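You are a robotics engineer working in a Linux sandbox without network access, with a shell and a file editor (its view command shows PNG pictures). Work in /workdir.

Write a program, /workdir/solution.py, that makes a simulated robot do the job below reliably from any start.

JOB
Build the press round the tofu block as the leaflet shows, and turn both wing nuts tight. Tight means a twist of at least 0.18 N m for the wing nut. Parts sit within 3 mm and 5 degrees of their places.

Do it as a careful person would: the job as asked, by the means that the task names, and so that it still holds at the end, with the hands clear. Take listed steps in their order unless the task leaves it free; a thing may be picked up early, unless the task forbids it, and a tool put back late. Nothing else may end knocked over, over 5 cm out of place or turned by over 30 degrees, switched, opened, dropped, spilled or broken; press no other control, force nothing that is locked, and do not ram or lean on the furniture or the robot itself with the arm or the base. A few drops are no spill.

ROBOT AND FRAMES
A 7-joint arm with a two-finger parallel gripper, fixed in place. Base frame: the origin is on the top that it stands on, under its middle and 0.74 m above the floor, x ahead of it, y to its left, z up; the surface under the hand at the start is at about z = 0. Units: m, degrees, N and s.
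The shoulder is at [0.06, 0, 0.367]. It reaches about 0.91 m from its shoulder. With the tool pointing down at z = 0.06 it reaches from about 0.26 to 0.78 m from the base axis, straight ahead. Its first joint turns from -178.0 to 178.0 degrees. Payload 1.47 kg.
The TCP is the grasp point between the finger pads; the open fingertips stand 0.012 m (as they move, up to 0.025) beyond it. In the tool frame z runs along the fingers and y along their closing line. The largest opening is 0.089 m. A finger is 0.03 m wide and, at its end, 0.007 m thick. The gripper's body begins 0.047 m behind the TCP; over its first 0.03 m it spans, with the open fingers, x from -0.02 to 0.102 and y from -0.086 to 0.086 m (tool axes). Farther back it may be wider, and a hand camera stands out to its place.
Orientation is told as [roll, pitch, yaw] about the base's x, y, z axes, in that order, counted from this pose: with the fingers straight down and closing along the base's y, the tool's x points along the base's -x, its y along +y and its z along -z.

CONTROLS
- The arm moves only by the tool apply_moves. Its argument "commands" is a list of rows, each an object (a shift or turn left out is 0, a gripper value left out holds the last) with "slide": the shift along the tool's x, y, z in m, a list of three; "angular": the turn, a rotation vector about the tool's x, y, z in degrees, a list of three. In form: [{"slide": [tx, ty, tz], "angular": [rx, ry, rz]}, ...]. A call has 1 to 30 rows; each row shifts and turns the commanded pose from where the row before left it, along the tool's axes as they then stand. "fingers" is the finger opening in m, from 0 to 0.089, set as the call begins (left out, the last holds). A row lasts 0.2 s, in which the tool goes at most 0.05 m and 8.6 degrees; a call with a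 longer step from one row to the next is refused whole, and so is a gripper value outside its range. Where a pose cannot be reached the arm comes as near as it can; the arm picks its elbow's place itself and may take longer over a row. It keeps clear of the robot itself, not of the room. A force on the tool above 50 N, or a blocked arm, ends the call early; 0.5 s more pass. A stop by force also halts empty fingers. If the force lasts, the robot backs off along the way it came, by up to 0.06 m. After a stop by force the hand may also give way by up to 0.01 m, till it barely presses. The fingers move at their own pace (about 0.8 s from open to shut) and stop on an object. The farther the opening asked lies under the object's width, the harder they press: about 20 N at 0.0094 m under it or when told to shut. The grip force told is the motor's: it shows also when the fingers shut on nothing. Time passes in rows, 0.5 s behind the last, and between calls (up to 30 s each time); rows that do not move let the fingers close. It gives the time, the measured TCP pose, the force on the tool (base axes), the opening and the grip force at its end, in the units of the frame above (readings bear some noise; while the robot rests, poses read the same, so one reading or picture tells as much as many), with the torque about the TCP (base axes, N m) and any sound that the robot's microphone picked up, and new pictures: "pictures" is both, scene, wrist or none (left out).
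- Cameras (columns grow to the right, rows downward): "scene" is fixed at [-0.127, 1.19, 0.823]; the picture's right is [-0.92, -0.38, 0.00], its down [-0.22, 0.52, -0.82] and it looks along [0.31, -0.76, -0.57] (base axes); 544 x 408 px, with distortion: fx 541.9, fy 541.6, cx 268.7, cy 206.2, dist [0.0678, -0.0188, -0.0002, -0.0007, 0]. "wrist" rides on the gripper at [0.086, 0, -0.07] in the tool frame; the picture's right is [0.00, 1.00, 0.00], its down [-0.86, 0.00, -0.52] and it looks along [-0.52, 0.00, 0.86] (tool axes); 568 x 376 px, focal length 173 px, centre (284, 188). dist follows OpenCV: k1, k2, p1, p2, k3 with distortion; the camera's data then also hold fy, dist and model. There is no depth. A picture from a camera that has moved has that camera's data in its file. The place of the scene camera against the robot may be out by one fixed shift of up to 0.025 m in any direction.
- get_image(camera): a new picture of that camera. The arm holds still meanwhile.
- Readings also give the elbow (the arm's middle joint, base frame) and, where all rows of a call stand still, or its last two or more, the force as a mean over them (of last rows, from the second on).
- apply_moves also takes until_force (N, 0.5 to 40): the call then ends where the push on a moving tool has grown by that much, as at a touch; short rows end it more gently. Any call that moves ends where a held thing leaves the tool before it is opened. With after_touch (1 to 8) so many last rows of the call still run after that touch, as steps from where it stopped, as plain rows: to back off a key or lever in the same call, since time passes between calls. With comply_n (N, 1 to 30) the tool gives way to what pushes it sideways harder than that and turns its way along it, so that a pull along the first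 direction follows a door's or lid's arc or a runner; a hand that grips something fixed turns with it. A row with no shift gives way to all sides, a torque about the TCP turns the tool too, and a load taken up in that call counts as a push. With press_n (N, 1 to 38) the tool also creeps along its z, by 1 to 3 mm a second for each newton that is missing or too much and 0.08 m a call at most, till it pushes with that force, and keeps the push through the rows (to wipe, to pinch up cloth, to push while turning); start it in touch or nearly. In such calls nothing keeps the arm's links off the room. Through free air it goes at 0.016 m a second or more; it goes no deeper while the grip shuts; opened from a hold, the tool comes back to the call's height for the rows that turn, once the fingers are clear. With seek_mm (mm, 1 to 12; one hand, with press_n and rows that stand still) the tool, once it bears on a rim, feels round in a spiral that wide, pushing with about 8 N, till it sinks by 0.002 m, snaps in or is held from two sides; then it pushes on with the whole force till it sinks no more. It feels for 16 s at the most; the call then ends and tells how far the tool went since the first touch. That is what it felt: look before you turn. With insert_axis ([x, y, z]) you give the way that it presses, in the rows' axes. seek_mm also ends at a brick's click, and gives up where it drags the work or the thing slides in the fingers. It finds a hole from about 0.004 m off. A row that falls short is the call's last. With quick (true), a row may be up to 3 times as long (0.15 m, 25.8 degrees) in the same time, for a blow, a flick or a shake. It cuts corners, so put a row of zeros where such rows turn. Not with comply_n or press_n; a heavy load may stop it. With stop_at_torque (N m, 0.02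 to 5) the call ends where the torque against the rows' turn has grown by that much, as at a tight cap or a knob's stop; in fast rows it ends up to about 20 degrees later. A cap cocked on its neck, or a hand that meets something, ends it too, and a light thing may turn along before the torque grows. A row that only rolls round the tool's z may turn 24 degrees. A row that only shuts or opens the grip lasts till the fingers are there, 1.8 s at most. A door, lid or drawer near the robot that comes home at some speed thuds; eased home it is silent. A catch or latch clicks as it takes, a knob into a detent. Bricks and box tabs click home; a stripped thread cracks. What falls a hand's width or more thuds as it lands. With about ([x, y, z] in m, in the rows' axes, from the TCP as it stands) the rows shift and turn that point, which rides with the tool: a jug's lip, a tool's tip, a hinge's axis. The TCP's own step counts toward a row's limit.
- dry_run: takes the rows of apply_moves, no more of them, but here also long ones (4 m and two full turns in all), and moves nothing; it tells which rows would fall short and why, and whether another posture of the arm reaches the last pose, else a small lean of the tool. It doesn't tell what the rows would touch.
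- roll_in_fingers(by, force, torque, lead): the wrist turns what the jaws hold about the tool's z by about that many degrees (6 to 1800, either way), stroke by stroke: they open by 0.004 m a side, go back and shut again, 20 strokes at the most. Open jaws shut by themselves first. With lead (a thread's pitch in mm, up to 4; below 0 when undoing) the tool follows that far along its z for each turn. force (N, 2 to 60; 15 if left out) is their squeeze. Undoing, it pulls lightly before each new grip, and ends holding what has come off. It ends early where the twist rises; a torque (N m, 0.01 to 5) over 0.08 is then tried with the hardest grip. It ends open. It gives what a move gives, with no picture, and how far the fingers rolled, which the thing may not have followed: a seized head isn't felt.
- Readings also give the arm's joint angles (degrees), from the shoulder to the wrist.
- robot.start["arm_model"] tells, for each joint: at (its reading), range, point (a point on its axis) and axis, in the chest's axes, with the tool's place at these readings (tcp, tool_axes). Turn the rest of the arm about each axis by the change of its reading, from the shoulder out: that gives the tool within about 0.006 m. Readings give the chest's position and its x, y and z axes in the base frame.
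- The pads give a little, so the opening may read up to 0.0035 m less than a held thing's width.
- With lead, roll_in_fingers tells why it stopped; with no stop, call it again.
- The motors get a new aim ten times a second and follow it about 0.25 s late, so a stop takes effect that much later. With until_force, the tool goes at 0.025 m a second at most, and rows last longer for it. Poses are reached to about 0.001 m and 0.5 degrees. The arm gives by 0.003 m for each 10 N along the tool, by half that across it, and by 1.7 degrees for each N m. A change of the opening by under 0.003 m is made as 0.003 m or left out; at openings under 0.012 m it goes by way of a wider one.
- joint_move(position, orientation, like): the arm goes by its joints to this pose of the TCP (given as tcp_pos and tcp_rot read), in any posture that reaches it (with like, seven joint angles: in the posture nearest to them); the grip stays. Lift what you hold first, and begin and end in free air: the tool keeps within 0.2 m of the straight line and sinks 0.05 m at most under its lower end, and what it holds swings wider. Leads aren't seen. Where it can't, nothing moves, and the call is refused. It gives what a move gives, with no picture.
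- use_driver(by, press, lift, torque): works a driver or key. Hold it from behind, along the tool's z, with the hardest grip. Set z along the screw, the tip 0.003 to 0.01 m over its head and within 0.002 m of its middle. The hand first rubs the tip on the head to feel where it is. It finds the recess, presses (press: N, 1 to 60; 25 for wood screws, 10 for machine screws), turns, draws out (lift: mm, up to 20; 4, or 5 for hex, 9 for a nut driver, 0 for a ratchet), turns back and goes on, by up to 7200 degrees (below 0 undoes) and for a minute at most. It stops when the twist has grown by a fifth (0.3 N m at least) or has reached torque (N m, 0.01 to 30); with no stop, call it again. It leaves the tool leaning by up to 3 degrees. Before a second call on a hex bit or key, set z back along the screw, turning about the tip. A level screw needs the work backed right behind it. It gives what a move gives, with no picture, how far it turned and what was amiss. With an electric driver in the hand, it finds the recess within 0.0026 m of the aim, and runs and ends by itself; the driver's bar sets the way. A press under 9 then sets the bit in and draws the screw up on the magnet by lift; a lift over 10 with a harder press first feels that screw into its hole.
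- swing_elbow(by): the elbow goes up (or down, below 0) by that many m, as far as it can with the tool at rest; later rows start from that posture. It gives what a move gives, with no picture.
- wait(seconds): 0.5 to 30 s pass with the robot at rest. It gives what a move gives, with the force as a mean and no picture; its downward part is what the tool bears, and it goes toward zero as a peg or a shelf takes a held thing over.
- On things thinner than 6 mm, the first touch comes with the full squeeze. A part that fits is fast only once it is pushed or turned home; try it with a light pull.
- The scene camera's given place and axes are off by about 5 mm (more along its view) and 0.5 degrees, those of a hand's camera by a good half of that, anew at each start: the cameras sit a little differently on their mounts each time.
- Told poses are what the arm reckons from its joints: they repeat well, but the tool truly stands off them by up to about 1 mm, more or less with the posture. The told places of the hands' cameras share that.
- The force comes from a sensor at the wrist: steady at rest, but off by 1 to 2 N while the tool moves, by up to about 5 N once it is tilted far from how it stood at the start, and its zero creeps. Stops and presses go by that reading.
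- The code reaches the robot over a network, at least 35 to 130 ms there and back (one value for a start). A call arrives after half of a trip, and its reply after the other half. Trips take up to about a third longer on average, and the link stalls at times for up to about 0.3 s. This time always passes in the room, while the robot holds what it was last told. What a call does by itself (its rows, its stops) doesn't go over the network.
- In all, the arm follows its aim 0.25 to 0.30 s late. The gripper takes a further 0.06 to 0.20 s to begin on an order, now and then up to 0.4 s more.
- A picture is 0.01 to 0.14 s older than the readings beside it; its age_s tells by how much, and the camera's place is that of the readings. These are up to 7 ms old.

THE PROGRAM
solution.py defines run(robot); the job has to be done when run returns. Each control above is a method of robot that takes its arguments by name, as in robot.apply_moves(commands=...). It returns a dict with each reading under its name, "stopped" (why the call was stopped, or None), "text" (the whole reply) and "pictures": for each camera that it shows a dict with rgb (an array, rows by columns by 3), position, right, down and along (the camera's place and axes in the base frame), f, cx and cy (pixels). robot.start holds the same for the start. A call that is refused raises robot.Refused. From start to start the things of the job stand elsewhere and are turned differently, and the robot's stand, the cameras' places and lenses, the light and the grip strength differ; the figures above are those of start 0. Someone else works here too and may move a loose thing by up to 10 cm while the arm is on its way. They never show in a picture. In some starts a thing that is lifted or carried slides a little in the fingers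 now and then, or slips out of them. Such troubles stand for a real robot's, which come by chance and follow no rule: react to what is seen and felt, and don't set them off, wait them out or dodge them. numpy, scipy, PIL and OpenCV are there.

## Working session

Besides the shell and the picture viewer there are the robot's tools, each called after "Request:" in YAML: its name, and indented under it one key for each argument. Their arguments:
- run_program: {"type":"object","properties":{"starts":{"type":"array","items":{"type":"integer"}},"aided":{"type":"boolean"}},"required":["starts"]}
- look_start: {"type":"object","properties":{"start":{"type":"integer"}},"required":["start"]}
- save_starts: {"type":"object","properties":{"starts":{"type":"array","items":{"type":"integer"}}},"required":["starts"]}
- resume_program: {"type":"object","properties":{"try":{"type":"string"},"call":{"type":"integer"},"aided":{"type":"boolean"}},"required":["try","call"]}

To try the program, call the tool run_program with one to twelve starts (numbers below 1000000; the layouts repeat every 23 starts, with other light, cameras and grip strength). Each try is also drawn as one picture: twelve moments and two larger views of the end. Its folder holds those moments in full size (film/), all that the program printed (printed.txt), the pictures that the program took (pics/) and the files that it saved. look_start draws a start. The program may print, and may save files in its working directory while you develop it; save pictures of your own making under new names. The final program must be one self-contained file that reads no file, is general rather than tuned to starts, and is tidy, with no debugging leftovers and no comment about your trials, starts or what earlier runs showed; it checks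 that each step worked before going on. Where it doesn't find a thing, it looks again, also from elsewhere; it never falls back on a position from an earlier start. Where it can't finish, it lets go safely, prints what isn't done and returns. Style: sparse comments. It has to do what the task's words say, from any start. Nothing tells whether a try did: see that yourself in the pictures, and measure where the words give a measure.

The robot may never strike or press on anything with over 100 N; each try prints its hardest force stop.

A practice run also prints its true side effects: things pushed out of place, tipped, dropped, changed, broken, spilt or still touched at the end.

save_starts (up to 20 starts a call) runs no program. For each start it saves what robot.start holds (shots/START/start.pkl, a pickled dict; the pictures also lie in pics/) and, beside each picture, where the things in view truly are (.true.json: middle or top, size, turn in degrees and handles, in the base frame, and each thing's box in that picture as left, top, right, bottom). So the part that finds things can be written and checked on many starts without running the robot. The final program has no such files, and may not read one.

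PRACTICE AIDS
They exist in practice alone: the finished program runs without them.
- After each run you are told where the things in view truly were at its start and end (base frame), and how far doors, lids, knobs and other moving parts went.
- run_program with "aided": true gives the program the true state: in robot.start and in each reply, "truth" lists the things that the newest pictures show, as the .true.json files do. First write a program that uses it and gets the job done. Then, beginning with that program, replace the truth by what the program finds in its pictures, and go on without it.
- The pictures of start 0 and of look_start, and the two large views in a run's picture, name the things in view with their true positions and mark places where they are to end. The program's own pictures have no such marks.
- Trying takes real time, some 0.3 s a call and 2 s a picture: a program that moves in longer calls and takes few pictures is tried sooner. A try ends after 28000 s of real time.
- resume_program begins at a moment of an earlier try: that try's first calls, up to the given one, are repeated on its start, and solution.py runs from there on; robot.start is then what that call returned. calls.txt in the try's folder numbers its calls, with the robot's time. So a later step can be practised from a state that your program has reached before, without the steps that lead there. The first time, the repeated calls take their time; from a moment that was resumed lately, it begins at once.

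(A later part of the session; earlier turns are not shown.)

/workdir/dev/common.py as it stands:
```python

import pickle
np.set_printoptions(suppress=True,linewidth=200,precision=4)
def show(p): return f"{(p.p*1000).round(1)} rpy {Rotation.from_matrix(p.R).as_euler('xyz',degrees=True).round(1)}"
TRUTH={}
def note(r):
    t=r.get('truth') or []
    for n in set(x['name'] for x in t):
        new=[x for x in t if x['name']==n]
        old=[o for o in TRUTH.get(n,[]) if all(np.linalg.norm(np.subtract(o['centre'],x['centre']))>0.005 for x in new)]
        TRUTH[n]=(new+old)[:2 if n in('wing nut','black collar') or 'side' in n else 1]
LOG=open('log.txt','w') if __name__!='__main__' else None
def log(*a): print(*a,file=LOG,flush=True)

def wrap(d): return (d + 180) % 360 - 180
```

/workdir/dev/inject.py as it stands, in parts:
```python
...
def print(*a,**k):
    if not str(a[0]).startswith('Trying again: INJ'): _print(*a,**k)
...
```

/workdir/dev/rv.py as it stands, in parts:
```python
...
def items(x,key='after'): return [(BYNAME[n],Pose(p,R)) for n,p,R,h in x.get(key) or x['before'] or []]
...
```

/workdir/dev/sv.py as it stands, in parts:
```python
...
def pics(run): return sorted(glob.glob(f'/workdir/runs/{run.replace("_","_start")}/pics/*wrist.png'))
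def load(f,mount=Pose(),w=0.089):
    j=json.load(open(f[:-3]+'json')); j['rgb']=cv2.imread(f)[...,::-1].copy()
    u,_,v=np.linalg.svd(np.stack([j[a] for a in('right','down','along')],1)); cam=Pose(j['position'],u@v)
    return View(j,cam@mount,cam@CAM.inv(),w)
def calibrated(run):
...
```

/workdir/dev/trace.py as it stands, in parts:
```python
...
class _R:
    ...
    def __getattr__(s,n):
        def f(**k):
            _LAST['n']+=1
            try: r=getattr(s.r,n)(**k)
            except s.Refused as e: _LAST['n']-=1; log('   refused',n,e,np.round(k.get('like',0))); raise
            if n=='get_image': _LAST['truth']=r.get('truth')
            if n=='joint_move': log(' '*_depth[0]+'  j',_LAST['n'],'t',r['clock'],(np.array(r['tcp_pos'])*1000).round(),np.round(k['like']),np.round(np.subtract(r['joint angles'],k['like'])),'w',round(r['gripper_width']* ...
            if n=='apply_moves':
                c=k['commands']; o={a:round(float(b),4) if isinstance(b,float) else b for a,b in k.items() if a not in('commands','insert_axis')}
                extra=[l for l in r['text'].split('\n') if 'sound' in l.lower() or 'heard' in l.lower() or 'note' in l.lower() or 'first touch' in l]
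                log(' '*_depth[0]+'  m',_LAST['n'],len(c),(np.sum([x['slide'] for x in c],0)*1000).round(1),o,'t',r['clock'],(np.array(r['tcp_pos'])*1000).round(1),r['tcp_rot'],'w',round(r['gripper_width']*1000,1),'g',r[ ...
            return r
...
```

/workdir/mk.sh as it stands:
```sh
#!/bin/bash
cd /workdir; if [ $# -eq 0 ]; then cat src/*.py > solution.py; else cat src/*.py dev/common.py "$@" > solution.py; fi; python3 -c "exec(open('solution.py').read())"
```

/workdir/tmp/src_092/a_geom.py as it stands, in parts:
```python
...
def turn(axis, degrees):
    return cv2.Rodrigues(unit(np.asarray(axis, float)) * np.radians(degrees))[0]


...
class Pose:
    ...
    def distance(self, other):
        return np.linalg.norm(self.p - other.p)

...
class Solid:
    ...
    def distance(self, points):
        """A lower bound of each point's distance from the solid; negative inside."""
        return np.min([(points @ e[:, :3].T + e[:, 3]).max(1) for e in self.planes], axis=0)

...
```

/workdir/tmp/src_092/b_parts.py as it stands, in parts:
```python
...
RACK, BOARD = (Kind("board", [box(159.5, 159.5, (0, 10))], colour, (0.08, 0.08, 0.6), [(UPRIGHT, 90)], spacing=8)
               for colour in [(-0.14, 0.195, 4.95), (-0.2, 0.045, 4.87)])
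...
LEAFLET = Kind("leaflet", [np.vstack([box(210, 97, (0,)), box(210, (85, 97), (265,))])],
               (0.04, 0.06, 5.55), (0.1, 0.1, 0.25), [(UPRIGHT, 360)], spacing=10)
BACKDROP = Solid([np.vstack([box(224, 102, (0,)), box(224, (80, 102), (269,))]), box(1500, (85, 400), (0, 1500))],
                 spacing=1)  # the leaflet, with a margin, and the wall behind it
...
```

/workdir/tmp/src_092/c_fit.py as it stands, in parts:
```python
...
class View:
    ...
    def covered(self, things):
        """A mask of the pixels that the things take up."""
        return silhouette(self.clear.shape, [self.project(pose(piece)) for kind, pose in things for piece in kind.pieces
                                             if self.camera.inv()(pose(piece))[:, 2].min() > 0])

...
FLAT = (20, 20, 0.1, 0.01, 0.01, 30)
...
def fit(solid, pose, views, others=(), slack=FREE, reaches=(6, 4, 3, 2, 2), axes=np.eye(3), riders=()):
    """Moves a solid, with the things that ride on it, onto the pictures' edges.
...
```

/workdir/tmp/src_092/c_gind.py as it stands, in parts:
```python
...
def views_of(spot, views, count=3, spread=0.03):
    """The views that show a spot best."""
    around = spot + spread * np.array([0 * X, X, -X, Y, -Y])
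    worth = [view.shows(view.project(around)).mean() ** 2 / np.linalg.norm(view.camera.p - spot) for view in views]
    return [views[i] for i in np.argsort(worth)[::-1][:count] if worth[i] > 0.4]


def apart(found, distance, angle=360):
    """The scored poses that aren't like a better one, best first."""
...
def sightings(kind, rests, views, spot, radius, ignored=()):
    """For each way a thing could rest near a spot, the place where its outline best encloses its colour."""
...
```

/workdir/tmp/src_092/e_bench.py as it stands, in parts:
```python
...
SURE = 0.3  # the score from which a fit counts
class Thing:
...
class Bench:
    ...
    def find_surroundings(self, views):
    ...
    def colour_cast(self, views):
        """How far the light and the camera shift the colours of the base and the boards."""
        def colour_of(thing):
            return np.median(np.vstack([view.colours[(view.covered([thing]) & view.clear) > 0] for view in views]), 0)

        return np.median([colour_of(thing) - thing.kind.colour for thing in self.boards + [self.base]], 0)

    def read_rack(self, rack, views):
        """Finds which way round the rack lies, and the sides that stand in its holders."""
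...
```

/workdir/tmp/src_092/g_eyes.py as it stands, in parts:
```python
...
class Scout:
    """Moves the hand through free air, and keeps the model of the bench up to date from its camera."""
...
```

View /workdir/tmp/n.png

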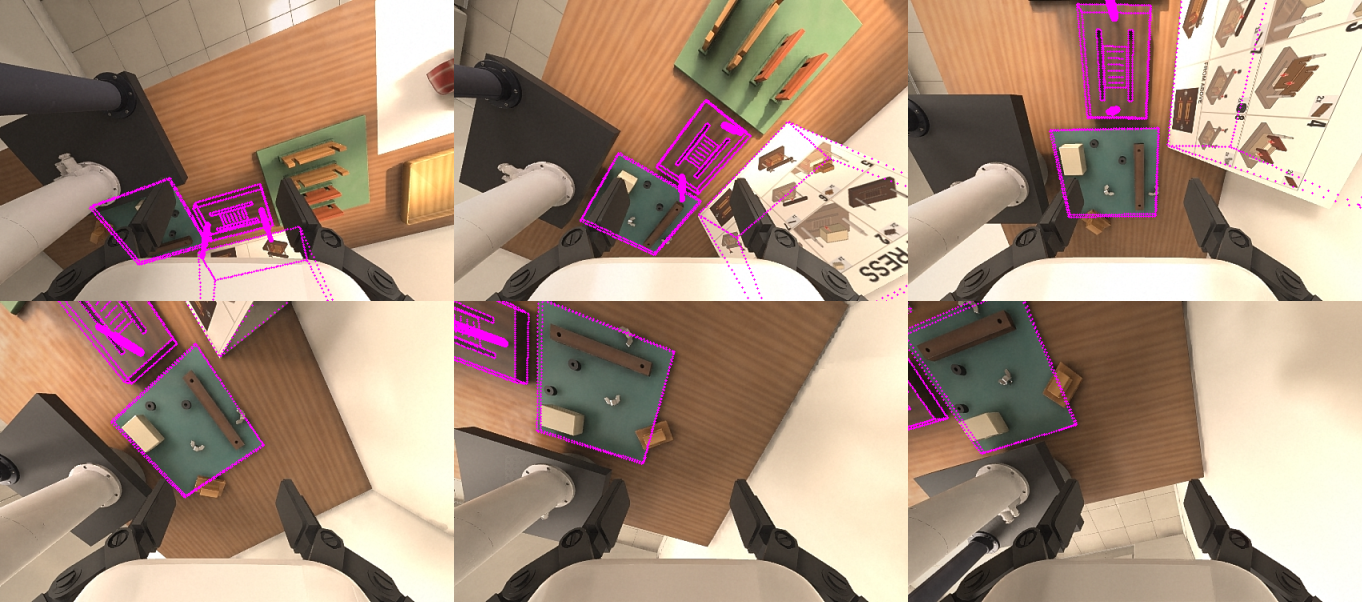

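```bash
cd /workdir && cat > dev/t71.py <<'E'
from sv import *
import re,pickle
from multiprocessing import Pool
by={}
for d in sorted(glob.glob('/workdir/runs/*_start*')):
    r=d.split('/')[-1].replace('start','')
    if int(r[:3])<40 or not os.path.exists(d+'/calls.txt'): continue
    L=[l.split()[-1] for l in open(d+'/calls.txt')][:30]
    fs=pics(r)
    if len(fs)>16 and L[1:15].count('get_image')>=6 and abs(json.load(open(fs[1][:-3]+'json'))['position'][2]-.4065)<.012 and abs(json.load(open(fs[7][:-3]+'json'))['position'][2]-.4065)<.012: by[int(r[4:])]=r
def one(r):
    base,mount,V=calibrated(r); b=Bench(base); c0=b.colour_cast(V); b.find_surroundings(V)
    return r,c0,b.colour_cast(V),[(t.kind is RACK,t.pose.p,t.pose.R) for t in b.boards],[(t.pose.p,t.pose.R) for t in b.fixtures[1:]]
with Pool(2) as P: R=P.map(one,[by[s] for s in sorted(by,key=lambda s:(s%23,s))])
pickle.dump(R,open('/workdir/tmp/surv.pkl','wb'))
print(len(R))
C0=np.array([r[1] for r in R]);C=np.array([r[2] for r in R])
print('cast',np.percentile(C,[0,5,50,95,100],axis=0).T,'base-only diff',np.percentile(C0-C,[0,5,50,95,100],axis=0).T,sep='\n')
ref={}
for r,_,_,B,F in R:
    x=np.concatenate([b[1][:2] for b in B]+[f[0][:2] for f in F]); l=int(r[4:])%23
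    y=ref.setdefault(l,x)
    if len(x)!=6 or len(y)!=6 or abs(x-y).max()>.008: print(r,x,y)
E
cd dev && time python3 t71.py
```

```text
68
cast
[[-0.044 -0.029  0.008  0.055  0.079]
 [-0.049 -0.039  0.001  0.037  0.072]
 [-0.234 -0.19  -0.018  0.108  0.147]]
base-only diff
[[-0.058 -0.045 -0.014  0.     0.035]
 [-0.027 -0.023 -0.01   0.     0.011]
 [-0.113 -0.072  0.     0.079  0.133]]
089_184 [ 0.306  0.509  0.313 -0.129  0.595  0.2  ] [ 0.306  0.509  0.313 -0.129  0.595  0.191]
085_140 [ 0.704  0.274  0.259 -0.148  0.658 -0.177] [ 0.705  0.274  0.259 -0.148  0.662 -0.187]
080_118 [0.306 0.64  0.313 0.02  0.59  0.335] [0.306 0.642 0.313 0.021 0.59  0.326]
092_210 [0.307 0.642 0.313 0.021 0.59  0.335] [0.306 0.642 0.313 0.021 0.59  0.326]
089_143 [ 0.59  -0.313 -0.03  -0.312  0.282 -0.589] [ 0.59  -0.312 -0.03  -0.313  0.293 -0.595]
092_213 [ 0.305  0.603  0.313 -0.03   0.604  0.305] [ 0.305  0.603  0.313 -0.03   0.603  0.296]
092_215 [ 0.309 -0.034  0.309 -0.034  0.6    0.281] [ 0.313  0.583  0.311 -0.034  0.6    0.275]
087_147 [ 0.313  0.621  0.302 -0.047  0.599  0.306] [ 0.313  0.622  0.302 -0.046  0.598  0.314]
084_107 [ 0.69  -0.313  0.037 -0.312  0.39  -0.606] [ 0.691 -0.312  0.038 -0.312  0.388 -0.597]
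085_130 [ 0.69  -0.313  0.69  -0.313  0.408 -0.598] [ 0.691 -0.312  0.038 -0.312  0.388 -0.597]
real	1m49.377s
user	3m21.778s
sys	0m2.086s
```

```bash
cd /workdir && ./ed.sh <<'E'
cut('e_bench','    def find_surroundings(self, views):','    def read_rack(',
'''    def find_surroundings(self, views):
        def fitted(kind, found):
            fits = (fit(kind, pose, views_of(pose.p, views, 4, 0.15), slack=FLAT, reaches=(12, 9, 6, 4, 3, 2))
                    for _, pose in itertools.islice(apart(found, 0.03, 5), 25))
            return [(score, pose) for pose, score in fits if score > SURE]

        def off_colour(boards):
            return sum((colour_shift(board, views)[:2] ** 2).sum() for board in boards)

        middle, found = self.base.pose.p, []
        for kind in RACK, BOARD, RACK:
            known = [(kind, pose) for pose in found]
            fits = fitted(kind, sightings(kind, kind.rests, views, middle, 0.5, known)) if len(found) < 2 else []
            found += [pose for _, pose in apart(fits, 0.1) if all(pose.distance(other) > 0.3 for other in found)][:1]
        self.boards = min((list(map(Thing, kinds, found)) for kinds in ((RACK, BOARD), (BOARD, RACK))), key=off_colour)
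        facing = [(middle + turn(Z, yaw) @ (0.3 * Y), [(turn(Z, yaw), 1)]) for yaw in range(0, 360, 6)]
        fits = fitted(LEAFLET, [s for spot, rests in facing
                                for s in sightings(LEAFLET, rests, views_of(spot, views, 4, 0.15), spot, 0.1)])
        self.fixtures += [Thing(BACKDROP, pose) for _, pose in apart(fits, np.inf)]

    def colour_cast(self, views):
        """How far the light and the camera shift the colours of the base and the boards."""
        return np.median([colour_shift(thing, views) for thing in self.boards + [self.base]], 0)

''')
sub('c_gind','''def lookalikes(''','''def colour_shift(thing, views):
    seen = np.vstack([view.colours[(view.covered([thing]) & view.clear) > 0] for view in views])
    return np.median(seen, 0) - thing.kind.colour


def lookalikes(''')
sub('g_eyes','''    def survey_boards(self, views):
        self.bench.find_surroundings(views)
        self.colour_cast = self.bench.colour_cast(views)
        for view in views:
            view.colours -= self.colour_cast
''','''    def balance_colours(self, views):
        cast = self.bench.colour_cast(views)
        self.colour_cast = self.colour_cast + cast
        for view in views:
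            view.colours -= cast

    def survey_boards(self, views):
        self.balance_colours(views)
        self.bench.find_surroundings(views)
        self.balance_colours(views)
''')
sub('b_parts','(0.16, 0.12, 4.66)','(0.15, 0.11, 4.66)')
E
cat ed.sh; sed -n '/def find_surroundings/,/def read_rack/p' src/e_bench.py | tail -8
cat > dev/t72.py <<'E'
from sv import *
import pickle
from multiprocessing import Pool
R=pickle.load(open('/workdir/tmp/surv.pkl','rb')); ref={}
for r,_,_,B,F in R: ref.setdefault(int(r[4:])%23,[]).append(np.concatenate([b[1][:2] for b in B]+[f[0][:2] for f in F]))
ref={k:np.median([x for x in v if abs(x[:2]-x[2:4]).max()>.1],0) for k,v in ref.items()}
def one(r):
    base,mount,V=calibrated(r); raw=[v.colours for v in V]; rng=np.random.default_rng(int(r[4:])); out=[]
    for i in range(3):
        off=np.float32(rng.normal(0,1,3)*[.05,.05,.15]*(i>0))
        for v,c in zip(V,raw): v.colours=c+off
        s=Scout.__new__(Scout); s.bench=b=Bench(base); s.colour_cast=0
        s.balance_colours(V)
        err=np.float32(rng.normal(0,1,3)*[.03,.03,.1]*(i>0))
        for v in V: v.colours+=err
        b.find_surroundings(V)
        x=np.concatenate([t.pose.p[:2] for t in sorted(b.boards,key=lambda t:t.kind is BOARD)+b.fixtures[1:]])
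        if len(x)!=6 or abs(x-ref[int(r[4:])%23]).max()>.015: print(r,i,err,x,ref[int(r[4:])%23],flush=True)
with Pool(2) as P: P.map(one,[r[0] for r in R])
E
cd dev && time python3 t72.py
```

```text
#!/bin/bash
cd /workdir; cat > tmp/ed.py; PYTHONPATH=dev python3 -c "from sub import *; exec(open('tmp/ed.py').read())"
                                for s in sightings(LEAFLET, rests, views_of(spot, views, 4, 0.15), spot, 0.1)])
        self.fixtures += [Thing(BACKDROP, pose) for _, pose in apart(fits, np.inf)]

    def colour_cast(self, views):
        """How far the light and the camera shift the colours of the base and the boards."""
        return np.median([colour_shift(thing, views) for thing in self.boards + [self.base]], 0)

    def read_rack(self, rack, views):
078_15 2 [0.042 0.016 0.166] [ 0.691 -0.312  0.038 -0.312  0.409 -0.597] [ 0.691 -0.312  0.038 -0.312  0.389 -0.602]
085_130 0 [0. 0. 0.] [ 0.69  -0.313  0.036 -0.312  0.408 -0.598] [ 0.691 -0.312  0.038 -0.312  0.389 -0.602]
085_130 1 [-0.    -0.017 -0.009] [ 0.69  -0.313  0.036 -0.312  0.408 -0.598] [ 0.691 -0.312  0.038 -0.312  0.389 -0.602]
085_130 2 [-0.035  0.039 -0.053] [ 0.69  -0.313  0.036 -0.312  0.408 -0.598] [ 0.691 -0.312  0.038 -0.312  0.389 -0.602]
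real	2m25.862s
user	4m32.938s
sys	0m2.143s
```

```bash
cd /workdir && grep -h "Trying again" runs/08[0-7]*/printed.txt runs/092*/printed.txt | cut -c1-90 | sort | uniq -c | sort -rn; grep -l "get down to the lid" runs/0[6-9]*/printed.txt; for f in $(grep -l "get down to the lid" runs/0[6-9]*/log.txt); do echo $f; grep -B4 -m1 "get down to the lid" $f | cut -c1-260; done
```

```text
     12 Trying again: the collar can't be gripped where it lies.
     12 Trying again: the arm stopped on its way (the held thing left the tool; the commanded pose
     10 Trying again: the long side isn't in the fingers.
      8 Trying again: the wing nut isn't where it was.
      8 Trying again: the wing nut isn't in the fingers.
      8 Trying again: the wing nut can't be gripped where it lies.
      8 Trying again: the fingers didn't get down to the lid.
      6 Trying again: the collar isn't where it was.
      4 Trying again: the hand didn't get there (out of reach).
      4 Trying again: the base isn't where it was.
      3 Trying again: the tofu can't be gripped where it lies.
      3 Trying again: the fingers didn't get down to the tofu.
      2 Trying again: the wing nut didn't take the thread.
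      2 Trying again: the tofu isn't where it was.
      2 Trying again: the short side isn't in the fingers.
      2 Trying again: the lid isn't in the fingers.
      2 Trying again: the hand didn't get there (stopped in row 4: the held thing left the tool; t
      2 Trying again: the bar isn't in the fingers.
      1 Trying again: the tofu doesn't sit right.
      1 Trying again: the long side isn't where it was.
      1 Trying again: the long side doesn't sit right.
      1 Trying again: the hand didn't get there (stopped in row 5: the held thing left the tool; t
      1 Trying again: the hand didn't get there (stopped in row 5: the force on the tool passed it
      1 Trying again: the fingers didn't shut on the wing nut.
      1 Trying again: the fingers didn't get down to the wing nut.
      1 Trying again: the fingers didn't get down to the collar.
runs/080_start114/printed.txt
runs/082_start6/printed.txt
runs/083_start121/printed.txt
runs/085_start137/printed.txt
runs/087_start137/printed.txt
runs/089_start160/printed.txt
runs/092_start213/printed.txt
runs/092_start218/printed.txt
runs/087_start137/log.txt
   = recognise 0.7163 lid [ 196.7 -124.4   30.1] rpy [ 0.  -0.  70.1]  TRUE d [-0.3 -0.4  0.1] yaw -110.0 tilt 0 v46
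  > reach_for lid [ 196.7 -124.4   30.1] rpy [ 0.  -0.  70.1] . call 180
     m 181 2 [-0.2  0.1  6. ] {'fingers': 0.07} t 333.8 [ 197.1 -124.7   74.5] [-0.1, -0.1, 160.1] w 69.6 g 0.0 F [0.1, 0.2, -0.8] T [-0.04, 0.01, 0.02] 
     m 182 11 [ 0.   0.  20.8] {'until_force': 4} t 336.6 [ 196.9 -124.7   69.5] [-0.1, 0.0, 160.0] w 69.6 g 0.1 F [0.3, 0.0, -0.2] T [-0.01, 0.05, 0.02] 
  ! reach_for Failed("the fingers didn't get down to the lid")
runs/089_start160/log.txt
   = recognise 0.7928 lid [ 196.6 -123.7   30.1] rpy [ 0.  -0.  70.4]  TRUE d [-0.4  0.3  0.1] yaw -110.0 tilt 0 v80
  > reach_for lid [ 196.6 -123.7   30.1] rpy [ 0.  -0.  70.4] . call 326
     m 327 2 [0. 0. 6.] {'fingers': 0.07} t 676.2 [ 197.1 -123.6   74.7] [0.2, 0.0, 160.4] w 70.0 g 0.1 F [0.1, 0.1, 0.4] T [-0.02, 0.01, 0.0] 
     m 328 11 [ 0.   0.  20.8] {'until_force': 4} t 679.1 [ 196.6 -123.4   69.6] [0.2, 0.1, 160.3] w 70.0 g 0.0 F [0.2, -0.1, 0.1] T [0.01, 0.03, -0.01] 
  ! reach_for Failed("the fingers didn't get down to the lid")
```

```bash
cd /workdir && cat src/f_plan.py
```

```text
# ---------------------------------------------------------------- choosing grasps

CRUISE = 0.21
CLOSE_IN = 0.17  # the reach at which the hand gets in the way of the arm's own column
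LEVEL = 30  # the tilt up to which a part counts as upright
RIGHTS_ITSELF = {NUT: 32, COLLAR: 40, TOFU: 48, BAR: 52, LID: 56}  # the tilt from which a part falls upright
STOP, SHOVE, SHAKY = 12, 1.5, 5  # the costs of putting a part down anew, of pushing it aside and of a doubtful grip
WARY, BOLD = 0.2, 0.04  # the distance to keep from the leaflet and the wall, as a share of the height
LAST_RESORT = 100  # the cost of a shove that only makes room
WRIST_SKIN = unit(np.vstack([box(1, 1, 1), np.eye(3), -np.eye(3)])) * 0.065


def overhead(tool, z=CRUISE):
    """The pose at the travelling height from which the tool comes down to a pose."""
    return Pose(around_shoulder(heading(tool.p - SHOULDER), min(reach_of(tool.p), 0.66), max(z, tool.p[2])), tool.R)


class Room:
    """The things on the bench as upright blocks, to keep the hand clear of them."""

    def __init__(self, bench, but=None, caution=WARY):
        self.bench, self.caution, self.blocks = bench, caution, []
        self.slopes = [thing for thing in bench.fixtures if thing.kind is BACKDROP]
        for kind, pose in bench.things(but):
            for piece in [] if kind is BACKDROP else [kind.corners] if kind is NUT else kind.pieces:
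                middle, size, yaw = cv2.minAreaRect(np.float32(pose(piece)[:, :2]))
                top = Pose([*middle, pose(piece)[:, 2].max()], turn(Z, yaw))
                self.blocks.append((top.inv(), np.array([*size, 0]) / 2))

    def gap(self, points, enough=0.015):
        """The least distance of the points from any thing, up to enough."""
        middle, extent = (points.min(0) + points.max(0)) / 2, np.linalg.norm(np.ptp(points[:, :2], axis=0)) / 2
        for frame, half in self.blocks:
            if np.linalg.norm(frame(middle)[:2]) < extent + half.sum() + enough:
                local = frame(points[points[:, 2] < enough - frame.p[2]])
                local[:, :2] = np.abs(local[:, :2])
                enough = np.linalg.norm(np.maximum(local - half, 0), axis=1).min(initial=enough)
        margins = points[:, 2] * self.caution
        return min([enough] + [(kind.distance(pose.inv()(points)) - margins).min() for kind, pose in self.slopes])

    def cost(self, tool, *openings):
        """How awkward a pose of the hand is; infinite where it can't be taken."""
        joints, strain = posture(tool)
        if strain >= 1 or reach_of(tool.p - 0.33 * tool.z) > max(0.52, reach_of(tool.p) + 0.13):
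            return np.inf
        wrist = WRIST_SKIN - WRIST[0] * Z - WRIST[1] * turn(Z, -joints[6])[:, 0]
        points = tool(np.vstack([finger_skin(round(opening / MM)) for opening in openings] + [HOUSING, wrist]))
        low = points[points[:, 2] < 0.012]
        gap = self.gap(points)
        if gap < 1.5 * MM or np.any(low[:, 2] < self.bench.floor(low, MM) - 0.5 * MM):
            return np.inf
        return 2 * strain ** 6 + (4 * MM / gap) ** 1.5 + (CLOSE_IN / reach_of(tool.p - 0.15 * tool.z)) ** 12


class Grasp:
    """A pose of the tool on a part, in the part's frame. A direct one is fit for bringing the part to its seat."""

    def __init__(self, tool, width, play, cost, direct):
        self.tool, self.width, self.opening = tool, width * MM, (width + play) * MM
        self.cost, self.direct = cost, direct


class Shove(Grasp):
    """The pose from which the shut fingers move a part along a stroke, which is given in the base frame.

    They push it from behind, or drag it by bearing on its top."""

    def __init__(self, tool, stroke, cost, drag):
        super().__init__(tool, 0, 0, SHOVE + cost, False)
        self.stroke, self.drag = stroke, drag


def pinch(point, camera_side, width, depth, pitch=0, lean=0):
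    """The tool with its fingertips depth mm beyond a point, at an opening of width mm."""
    R = pointing_down(point, camera_side).R @ turn(X, lean) @ turn(Y, pitch)
    return Pose(point - R[:, 2] * (fingertip(width * MM) - depth * MM), R)


@functools.cache
def upright_grasps(kind):
    def family(width, play, depths, pitches=(0,), shifts=(0,), sides=(0, 180), extra=0.0):
        for side, depth, pitch, shift in itertools.product(sides, depths, pitches, shifts):
            cost = extra + min((pitch / 25) ** 2, abs(pitch) / 20) + abs(shift) / 25 + (depths[0] - depth) / 8
            point = kind.high * Z + turn(Z, side) @ X * shift * MM
            direct = kind is not NUT or pitch == shift == 0
            yield Grasp(pinch(point, side, width, depth, pitch), width, play, cost, direct)

    if kind is TOFU:
        by_the_ends = [family(87.5, 1.5, (28 - abs(pitch) / 10,), (pitch,), (-pitch / 6,), (90, 270), 2)
                       for pitch in range(-50, 51, 5)]
        return [*family(55, 12, (28,), (0, -10, 10, -20, 20, 30), (0, -10, 10)), *itertools.chain(*by_the_ends)]
    if kind is LONG_SIDE:
        shifts = 0, -15, 15, -30, 30
        return [*family(10, 12, (14,), shifts=shifts), *family(10, 12, (11.5,), (-12, 12), shifts, extra=0.2)]
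    if kind is SHORT_SIDE:
        return [*family(10, 10, (10,), (-20, 20, -26, 26), (0, -4, 4, -8, 8))]
    if kind is LID:
        return [*family(26, 14, (18, 13), (0, -15, 15, -30, 30)),
                *family(56, 14, (18, 13), (0, -15, 15, -30, 30), sides=(90, 270), extra=0.5)]
    if kind is BAR:
        return [*family(30, 14, (13, 10), (0, -10, 10), (0, -15, 15, -30, 30))]
    if kind is COLLAR:
        return [*family(24, 12, (10,), shifts=(0, -7, 7), sides=range(0, 360, 15)),
                *family(24, 12, (8,), (-10, 10), sides=range(0, 360, 15), extra=0.5)]
    return [*family(42, 12, (18, 13, 9), (0, -15, 15), (0, -8, 8), sides=(90, 270))]


def closing_lines(kind, pose):
    """The lines along which the fingers could close on a part, each with whether it runs diagonally."""
    if kind in (NUT, COLLAR):
        start = heading(pose.z if LEVEL < pose.tilt < 180 - LEVEL else pose.x)
        lines = [(yaw % 180 > 0, turn(Z, start + yaw) @ Y) for yaw in range(0, 360, 15)]
        if kind is NUT and 0.15 < abs(pose.x[2]) < 0.75:  # Level pads tend to spin out a nut that rests on one wing.
            lines += [(False, sign * unit(pose.x * [1, 1, 0.36])) for sign in SIGNS]
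        return lines
    return [(False, sign * axis) for axis in pose.R.T for sign in SIGNS if abs(axis[2]) < 0.75]


def rate_pinch(points, flat_faces):
    """How two pads meet a part whose surface points are given in mm from the middle of the fingertips.

    Returns a cost for meeting it askew, at a slope or barely, the middle of the grip and its width."""
    def between_pads(margin):
        return points[(np.abs(points[:, 0]) < 15 + margin) & (points[:, 2] < max(margin, -1))]

    within = between_pads(-2)
    if len(within) < 10 or np.ptp(within[:, 1]) > 78 or points[np.abs(points[:, 0]) < 35, 2].min() < -62:
        return np.inf, 0, 0
    near, far = (within[y > y.max() - 0.7][:, ::2] for y in (within[:, 1], -within[:, 1]))
    width = np.ptp(within[:, 1])
    skew = np.degrees(np.arctan2(np.linalg.norm(near.mean(0) - far.mean(0)), width))
    slope = np.ptp(between_pads(2)[:, 1]) - width
    barely = 8 / min(len(near), len(far)) if flat_faces else np.abs([near[:, 0].mean(), far[:, 0].mean()]).max() / 12
    cost = (skew / (15 if flat_faces else 12)) ** 2 + (slope / 1.5) ** 2 + barely ** 4
    return cost, within[:, 1].max() - width / 2, width


def lying_grasps(kind, pose, floor):
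    """Grasps on a part however it lies."""
    surface, small = pose(kind.surface), kind in (NUT, COLLAR)
    shifts = np.arange(-20, 21, 4) * MM if small else np.linspace(-0.9, 0.9, 13) * kind.radius
    pitches = (0, -15, 15) if small else range(-60, 61, 15)
    for (diagonal, line), shift in itertools.product(closing_lines(kind, pose), shifts):
        up = unit(Z - line * line[2])
        frame = Pose(pose.p, np.stack([np.cross(line, up), line, up], 1)) @ Pose(shift * X)
        column = frame.inv()(surface)
        column = column[np.abs(column[:, 0]) < 15 * MM]
        if not len(column) or np.ptp(column[:, 1]) > 0.095:
            continue
        low, high = column.min(0), column.max(0)
        level = max(low[2] - 6 * MM, high[2] - {COLLAR: 18, TOFU: 28, BAR: 22}.get(kind, 45) * MM)
        retreat = fingertip(high[1] - low[1]) - fingertip(high[1] - low[1] + 10 * MM)
        soles = np.vstack([box(15, (low[1] / MM - out, high[1] / MM + out), (-back / MM,))
                           for out, back in ((0, 0), (7, 0), (12, retreat))])
        for pitch in pitches:
            tips = frame @ pointing_down(Z * (level + 15 * MM * np.sin(np.radians(abs(pitch)))), 0)
            tips = tips @ Pose(R=turn(Y, pitch))
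            corners = tips(soles)
            tips = tips.shifted(up * max(0, (floor(corners, 2 * MM) - corners[:, 2]).max()) / up[2])
            cost, middle, width = rate_pinch(tips.inv()(surface) / MM, not small)
            if cost < 8:
                tool = pose.inv() @ tips @ Pose([0, middle * MM, -fingertip(width * MM)])
                shaky = diagonal or (small and width * MM < 1.8 * kind.high[0])
                cost += 2 * SHAKY * shaky + abs(shift) / 0.05 + (pitch / (8 if small else 60)) ** 2
                yield Grasp(tool, width, 10, cost, False)


def ways_down(kind, grasp):
    """How a part held so can be put down to advantage: what that costs, which of its directions is up when it is
    let go, and which is up once it has come to rest."""
    halfway = {LONG_SIDE: (X, -X), SHORT_SIDE: (X, -X), NUT: (Y, -Y)}.get(kind, ())
    stances = [(0, Z)] + [(0, -Z)] * (kind in REVERSIBLE) + [(STOP, up) for up in halfway]
    hand = grasp.tool(np.vstack([finger_skin(round(grasp.width / MM)), HOUSING]))
    for cost, up in stances:
        slant, most = angle_between(up, -grasp.tool.z), 0 if cost else RIGHTS_ITSELF.get(kind, 0)
        tipped = [(tilt, turn(np.cross(grasp.tool.z, up), tilt) @ up)
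                  for tilt in range(0, most + 1, 4) if 0 <= slant - tilt < 75]
        clear = [(cost + tilt / 10 + ((slant - tilt) / 60) ** 4, tip, up) for tilt, tip in tipped
                 if (hand @ tip).min() > (kind.corners @ tip).min() - 2 * MM]
        yield from sorted(clear, key=first)[:5]


class Planner:
    """Finds how to take a part so that it gets to one of its seats, if need be by way of a stop on the bench.

    It shuns the poses of the tool that have led to mishaps."""

    def __init__(self, bench, thing, mishaps=(), caution=WARY):
        self.bench, self.thing, self.kind, self.room = bench, thing, thing.kind, Room(bench, thing, caution)
        self.mishaps, self.best_seat = mishaps, functools.cache(self._best_seat)

    def distrust(self, tool):
        return 4 * sum(bad.angle(tool) < 8 and bad.distance(tool) < 0.01 for bad in self.mishaps)

    def hand_cost(self, tool, *openings):
        return self.room.cost(tool, *openings) + self.distrust(tool)

    def _best_seat(self, grasp):
        """The cost and the pose of the easiest free seat for a part held so."""
        turns = range(0, 360, 15 if self.kind in (COLLAR, NUT) else 180)
        seats = self.bench.seats_under(self.thing) or self.bench.free_seats(self.kind)
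        poses = [seat @ Pose(R=turn(Z, yaw)) for seat in seats for yaw in turns]
        tools = [self.bench.base.pose @ pose @ grasp.tool for pose in poses]
        costs = np.array([self.room.cost(tool, grasp.opening) for tool in tools])
        if self.kind is NUT:  # All of a half turn has to be clear, and within the range of the last joint.
            costs = np.max([np.roll(costs.reshape(len(seats), -1), i, 1) for i in range(-1, 14)], 0).ravel()
            costs += [posture(tool @ Pose(R=turn(Z, 90)), 105)[1] ** 24 for tool in tools]
        costs += [self.distrust(tool) for tool in tools]
        return costs.min(), poses[costs.argmin()]

    def spots(self):
        """Level, empty places on and between the boards, nearby and at an easy reach."""
        corners = np.vstack([pose(kind.corners) for kind, pose in self.bench.boards + [self.bench.base]])
        area = cv2.convexHull(np.float32(corners[:, :2]))
        scored = []
        for spot in level_grid(self.bench.base.pose.p, 0, 0.025, 24).reshape(-1, 3):
            levels = self.bench.floor(spot + circle(0, 45, 0, 12))
            if cv2.pointPolygonTest(area, spot[:2], False) > 0 and levels.min() == levels.max() < 0.02:
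                gap, way = self.room.gap(spot[None], 0.15), np.linalg.norm((spot - self.thing.pose.p)[:2])
                score = gap - abs(reach_of(spot) - 0.4) / 2 - way / 6
                scored += [(score, Pose(spot + levels[0] * Z))] * int(gap > 0.035)
        return [pose.p for _, pose in itertools.islice(apart(scored, 0.06), 4 if self.kind.radius < 0.03 else 8)]

    def fits_there(self, pose):
        points = pose(self.kind.surface[::3])
        return np.ptp(self.bench.floor(points)) == 0 and self.room.gap(points) > 0.012

    def best_grasp(self, pose, bias=lambda tool: 0, best=np.inf):
        """The cost and the grasp that is best for the part at a pose."""
        def onward(grasp):
            seated = self.best_seat(grasp)[0] if grasp.direct else np.inf
            if seated < STOP:
                return seated
            unturned = STOP + 2 if self.kind in RIGHTS_ITSELF else 3 * STOP
            return min(seated, STOP + min(map(first, ways_down(self.kind, grasp)), default=unturned))

        chosen, upright = None, upright_grasps(self.kind) if pose.tilt < 2 * LEVEL else []
        for least, choice in (0, upright), (STOP, lying_grasps(self.kind, pose, self.bench.floor)):
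            if least >= best:
                break
            for cost, grasp in sorted(((grasp.cost + bias(pose @ grasp.tool), grasp) for grasp in choice), key=first):
                if cost + least >= best:
                    break
                cost += 0 if grasp.direct else onward(grasp)
                if cost < best:
                    cost += self.hand_cost(pose @ grasp.tool, grasp.width, grasp.opening)
                if cost < best and grasp.direct:
                    cost += onward(grasp)
                if cost < best:
                    best, chosen = cost, grasp
        return best, chosen

    def shoves(self, pose, lane, length):
        """The ways in which the fingers can move the part along a lane's x axis."""
        ahead = (lane.inv() @ pose)(self.kind.surface)
        ahead = ahead[np.abs(ahead[:, 1]) < 17 * MM]
        for side in -90, 0, 90, 180:
            fingers = pinch(0 * Z, side, 0, 0)(finger_skin(0))
            sole = fingers[fingers[:, 2] < MM]
            back = ahead[:, 0].min() - fingers[fingers[:, 2] < ahead[:, 2].max(), 0].max() - 4 * MM
            floor = max(self.bench.floor(lane(sole + x * X), 2 * MM).max() for x in (back, back + 1.5 * length))
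            for lift in 1.5 * MM, 14 * MM:
                met = ahead[ahead[:, 2] > floor + lift + 3 * MM, 0]
                if len(met):
                    tool = pose.inv() @ lane @ pinch(np.array([back, 0, floor + lift]), side, 0, 0)
                    stroke = lane.x * (met.min() - sole[:, 0].max() - back + length)
                    yield Shove(tool, stroke, (side % 180 == 0) + 50 * lift, False)
            for lead in (0, 0.6 * ahead[:, 0].max()) if self.kind not in (NUT, TOFU) else ():
                under = ahead[np.all(np.abs(ahead - lead * X)[:, :2] < sole[:, :2].max(0), axis=1), 2]
                if len(under):
                    tool = pose.inv() @ lane @ pinch(np.array([lead, 0, under.max()]), side, 0, 0)
                    yield Shove(tool, lane.x * length, 0.5, True)

    def slides(self, pose):
        """The free lanes from a pose: how cramped the part would be at each one's end, its pose there, and shoves."""
        kind, floor, surface = self.kind, self.bench.floor, pose(self.kind.surface[::3])
        others = self.bench.things(self.thing)
        least = np.clip(clearance(surface, others) - 1.5 * MM, -4 * MM, MM)
        on_wing_tips = kind is NUT and pose.tilt > 160  # It topples when it is pushed across its wings.
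        for yaw in (-105, -90, -75, 75, 90, 105) if on_wing_tips else range(0, 360, 15):
            lane = Pose(pose.p * [1, 1, 0], turn(Z, heading(pose.x) + yaw))
            for length in (0.025, 0.04, 0.06) + (0.085, 0.11, 0.14, 0.17, 0.2) * int(kind.radius > 0.05):
                track = np.vstack([surface + lane.x * (length - short) for short in (0, 0.008, 0.016)])
                if clearance(track, others) < least or np.any(track[:, 2] < floor(track) - 4 * MM):
                    break
                moved = pose.shifted(lane.x * length)
                end = kind.resting(kind.levelled(moved), floor(moved.p))
                end = end if clearance(end(kind.surface[::3]), others) > 0 else moved
                around = np.vstack([end(kind.corners) + offset for offset in circle(0, 25, 0, 8)])
                cramped = 8 * np.mean(floor(around) > floor(end.p)) - 50 * self.room.gap(around, 0.04)
                cramped += 3 * length ** 0.5 + 10 * max(0, reach_of(end.p) - 0.55)
                yield cramped, end, self.shoves(pose, lane, length)

    def first_move(self, pose, bias=lambda tool: 0):
        """The cost and the best grasp, or a shove where that leads to a surer one and topples nothing."""
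        best, chosen = self.best_grasp(pose, bias)
        sound = chosen and chosen.cost + self.distrust(pose @ chosen.tool) < SHAKY and best < 2 * STOP
        if sound or (self.kind in (LONG_SIDE, SHORT_SIDE) and abs(pose.y[2]) < 0.1):
            return best, chosen
        options = [(cramped + shove.cost + bias(pose @ shove.tool) + self.distrust(pose @ shove.tool), shove, end)
                   for cramped, end, shoves in self.slides(pose) for shove in shoves]
        rated = []
        for _, shove, end in sorted(options, key=first):
            if end in rated or len(rated) >= (4 if best < LAST_RESORT else 24):
                continue
            tool = pose @ shove.tool
            strain = max(self.hand_cost(tool.shifted(share * shove.stroke), 0) for share in (0, 0.5, 1))
            cost = shove.cost + bias(tool) + strain / 2
            if cost < np.inf:
                rated.append(end)
                onward, grasp = self.best_grasp(end, best=best - cost - 0.5)
                cost += onward if grasp else LAST_RESORT + 0.2 / end.distance(pose)
                if cost < best:
                    best, chosen = cost, shove
        if best >= LAST_RESORT and self.room.caution == WARY:
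            return Planner(self.bench, self.thing, self.mishaps, BOLD).first_move(pose, bias)
        return best, chosen

    def stop(self, grasp, pose):
        """How to put down a part that is held at a pose, and how it will then rest."""
        ways, as_it_is = list(ways_down(self.kind, grasp)), (0, pose.R[2], pose.R[2])
        for choice in [way for way in ways if way[0] < STOP], [way for way in ways if way[0] >= STOP], [as_it_is]:
            options = []
            for spot, yaw, (cost, *ups) in itertools.product(self.spots, range(0, 360, 15), choice):
                put = turn(Z, yaw) @ swing(ups[0], Z)
                put, rest = (self.kind.resting(Pose(spot, R), spot[2]) for R in (put, swing(put @ ups[1], Z) @ put))
                if self.fits_there(rest):
                    cost += self.hand_cost(put.shifted(2 * MM * Z) @ grasp.tool, grasp.opening)
                    cost += 2 * put.distance(pose) + put.angle(pose) / 180
                    options.append((cost, put, right_way_up(self.kind, rest)))
            best, chosen = np.inf, None
            for cost, put, rest in sorted(options, key=first)[:20]:
                cost += self.room.cost(overhead(put @ grasp.tool), grasp.opening)
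                onward, next_grasp = self.best_grasp(rest, best=best - cost) if cost < best else (0, None)
                if next_grasp:
                    best, chosen = cost + onward, (put, rest)
            if chosen:
                return chosen
        raise Failed(f"there is no place to put the {self.kind.name} down")
```

```bash
cd /workdir && ./mk.sh && awk 'length>120' solution.py | wc -l && cp -r src tmp/src_093 && cp solution.py tmp/solution_093.py
```

```text
0
```

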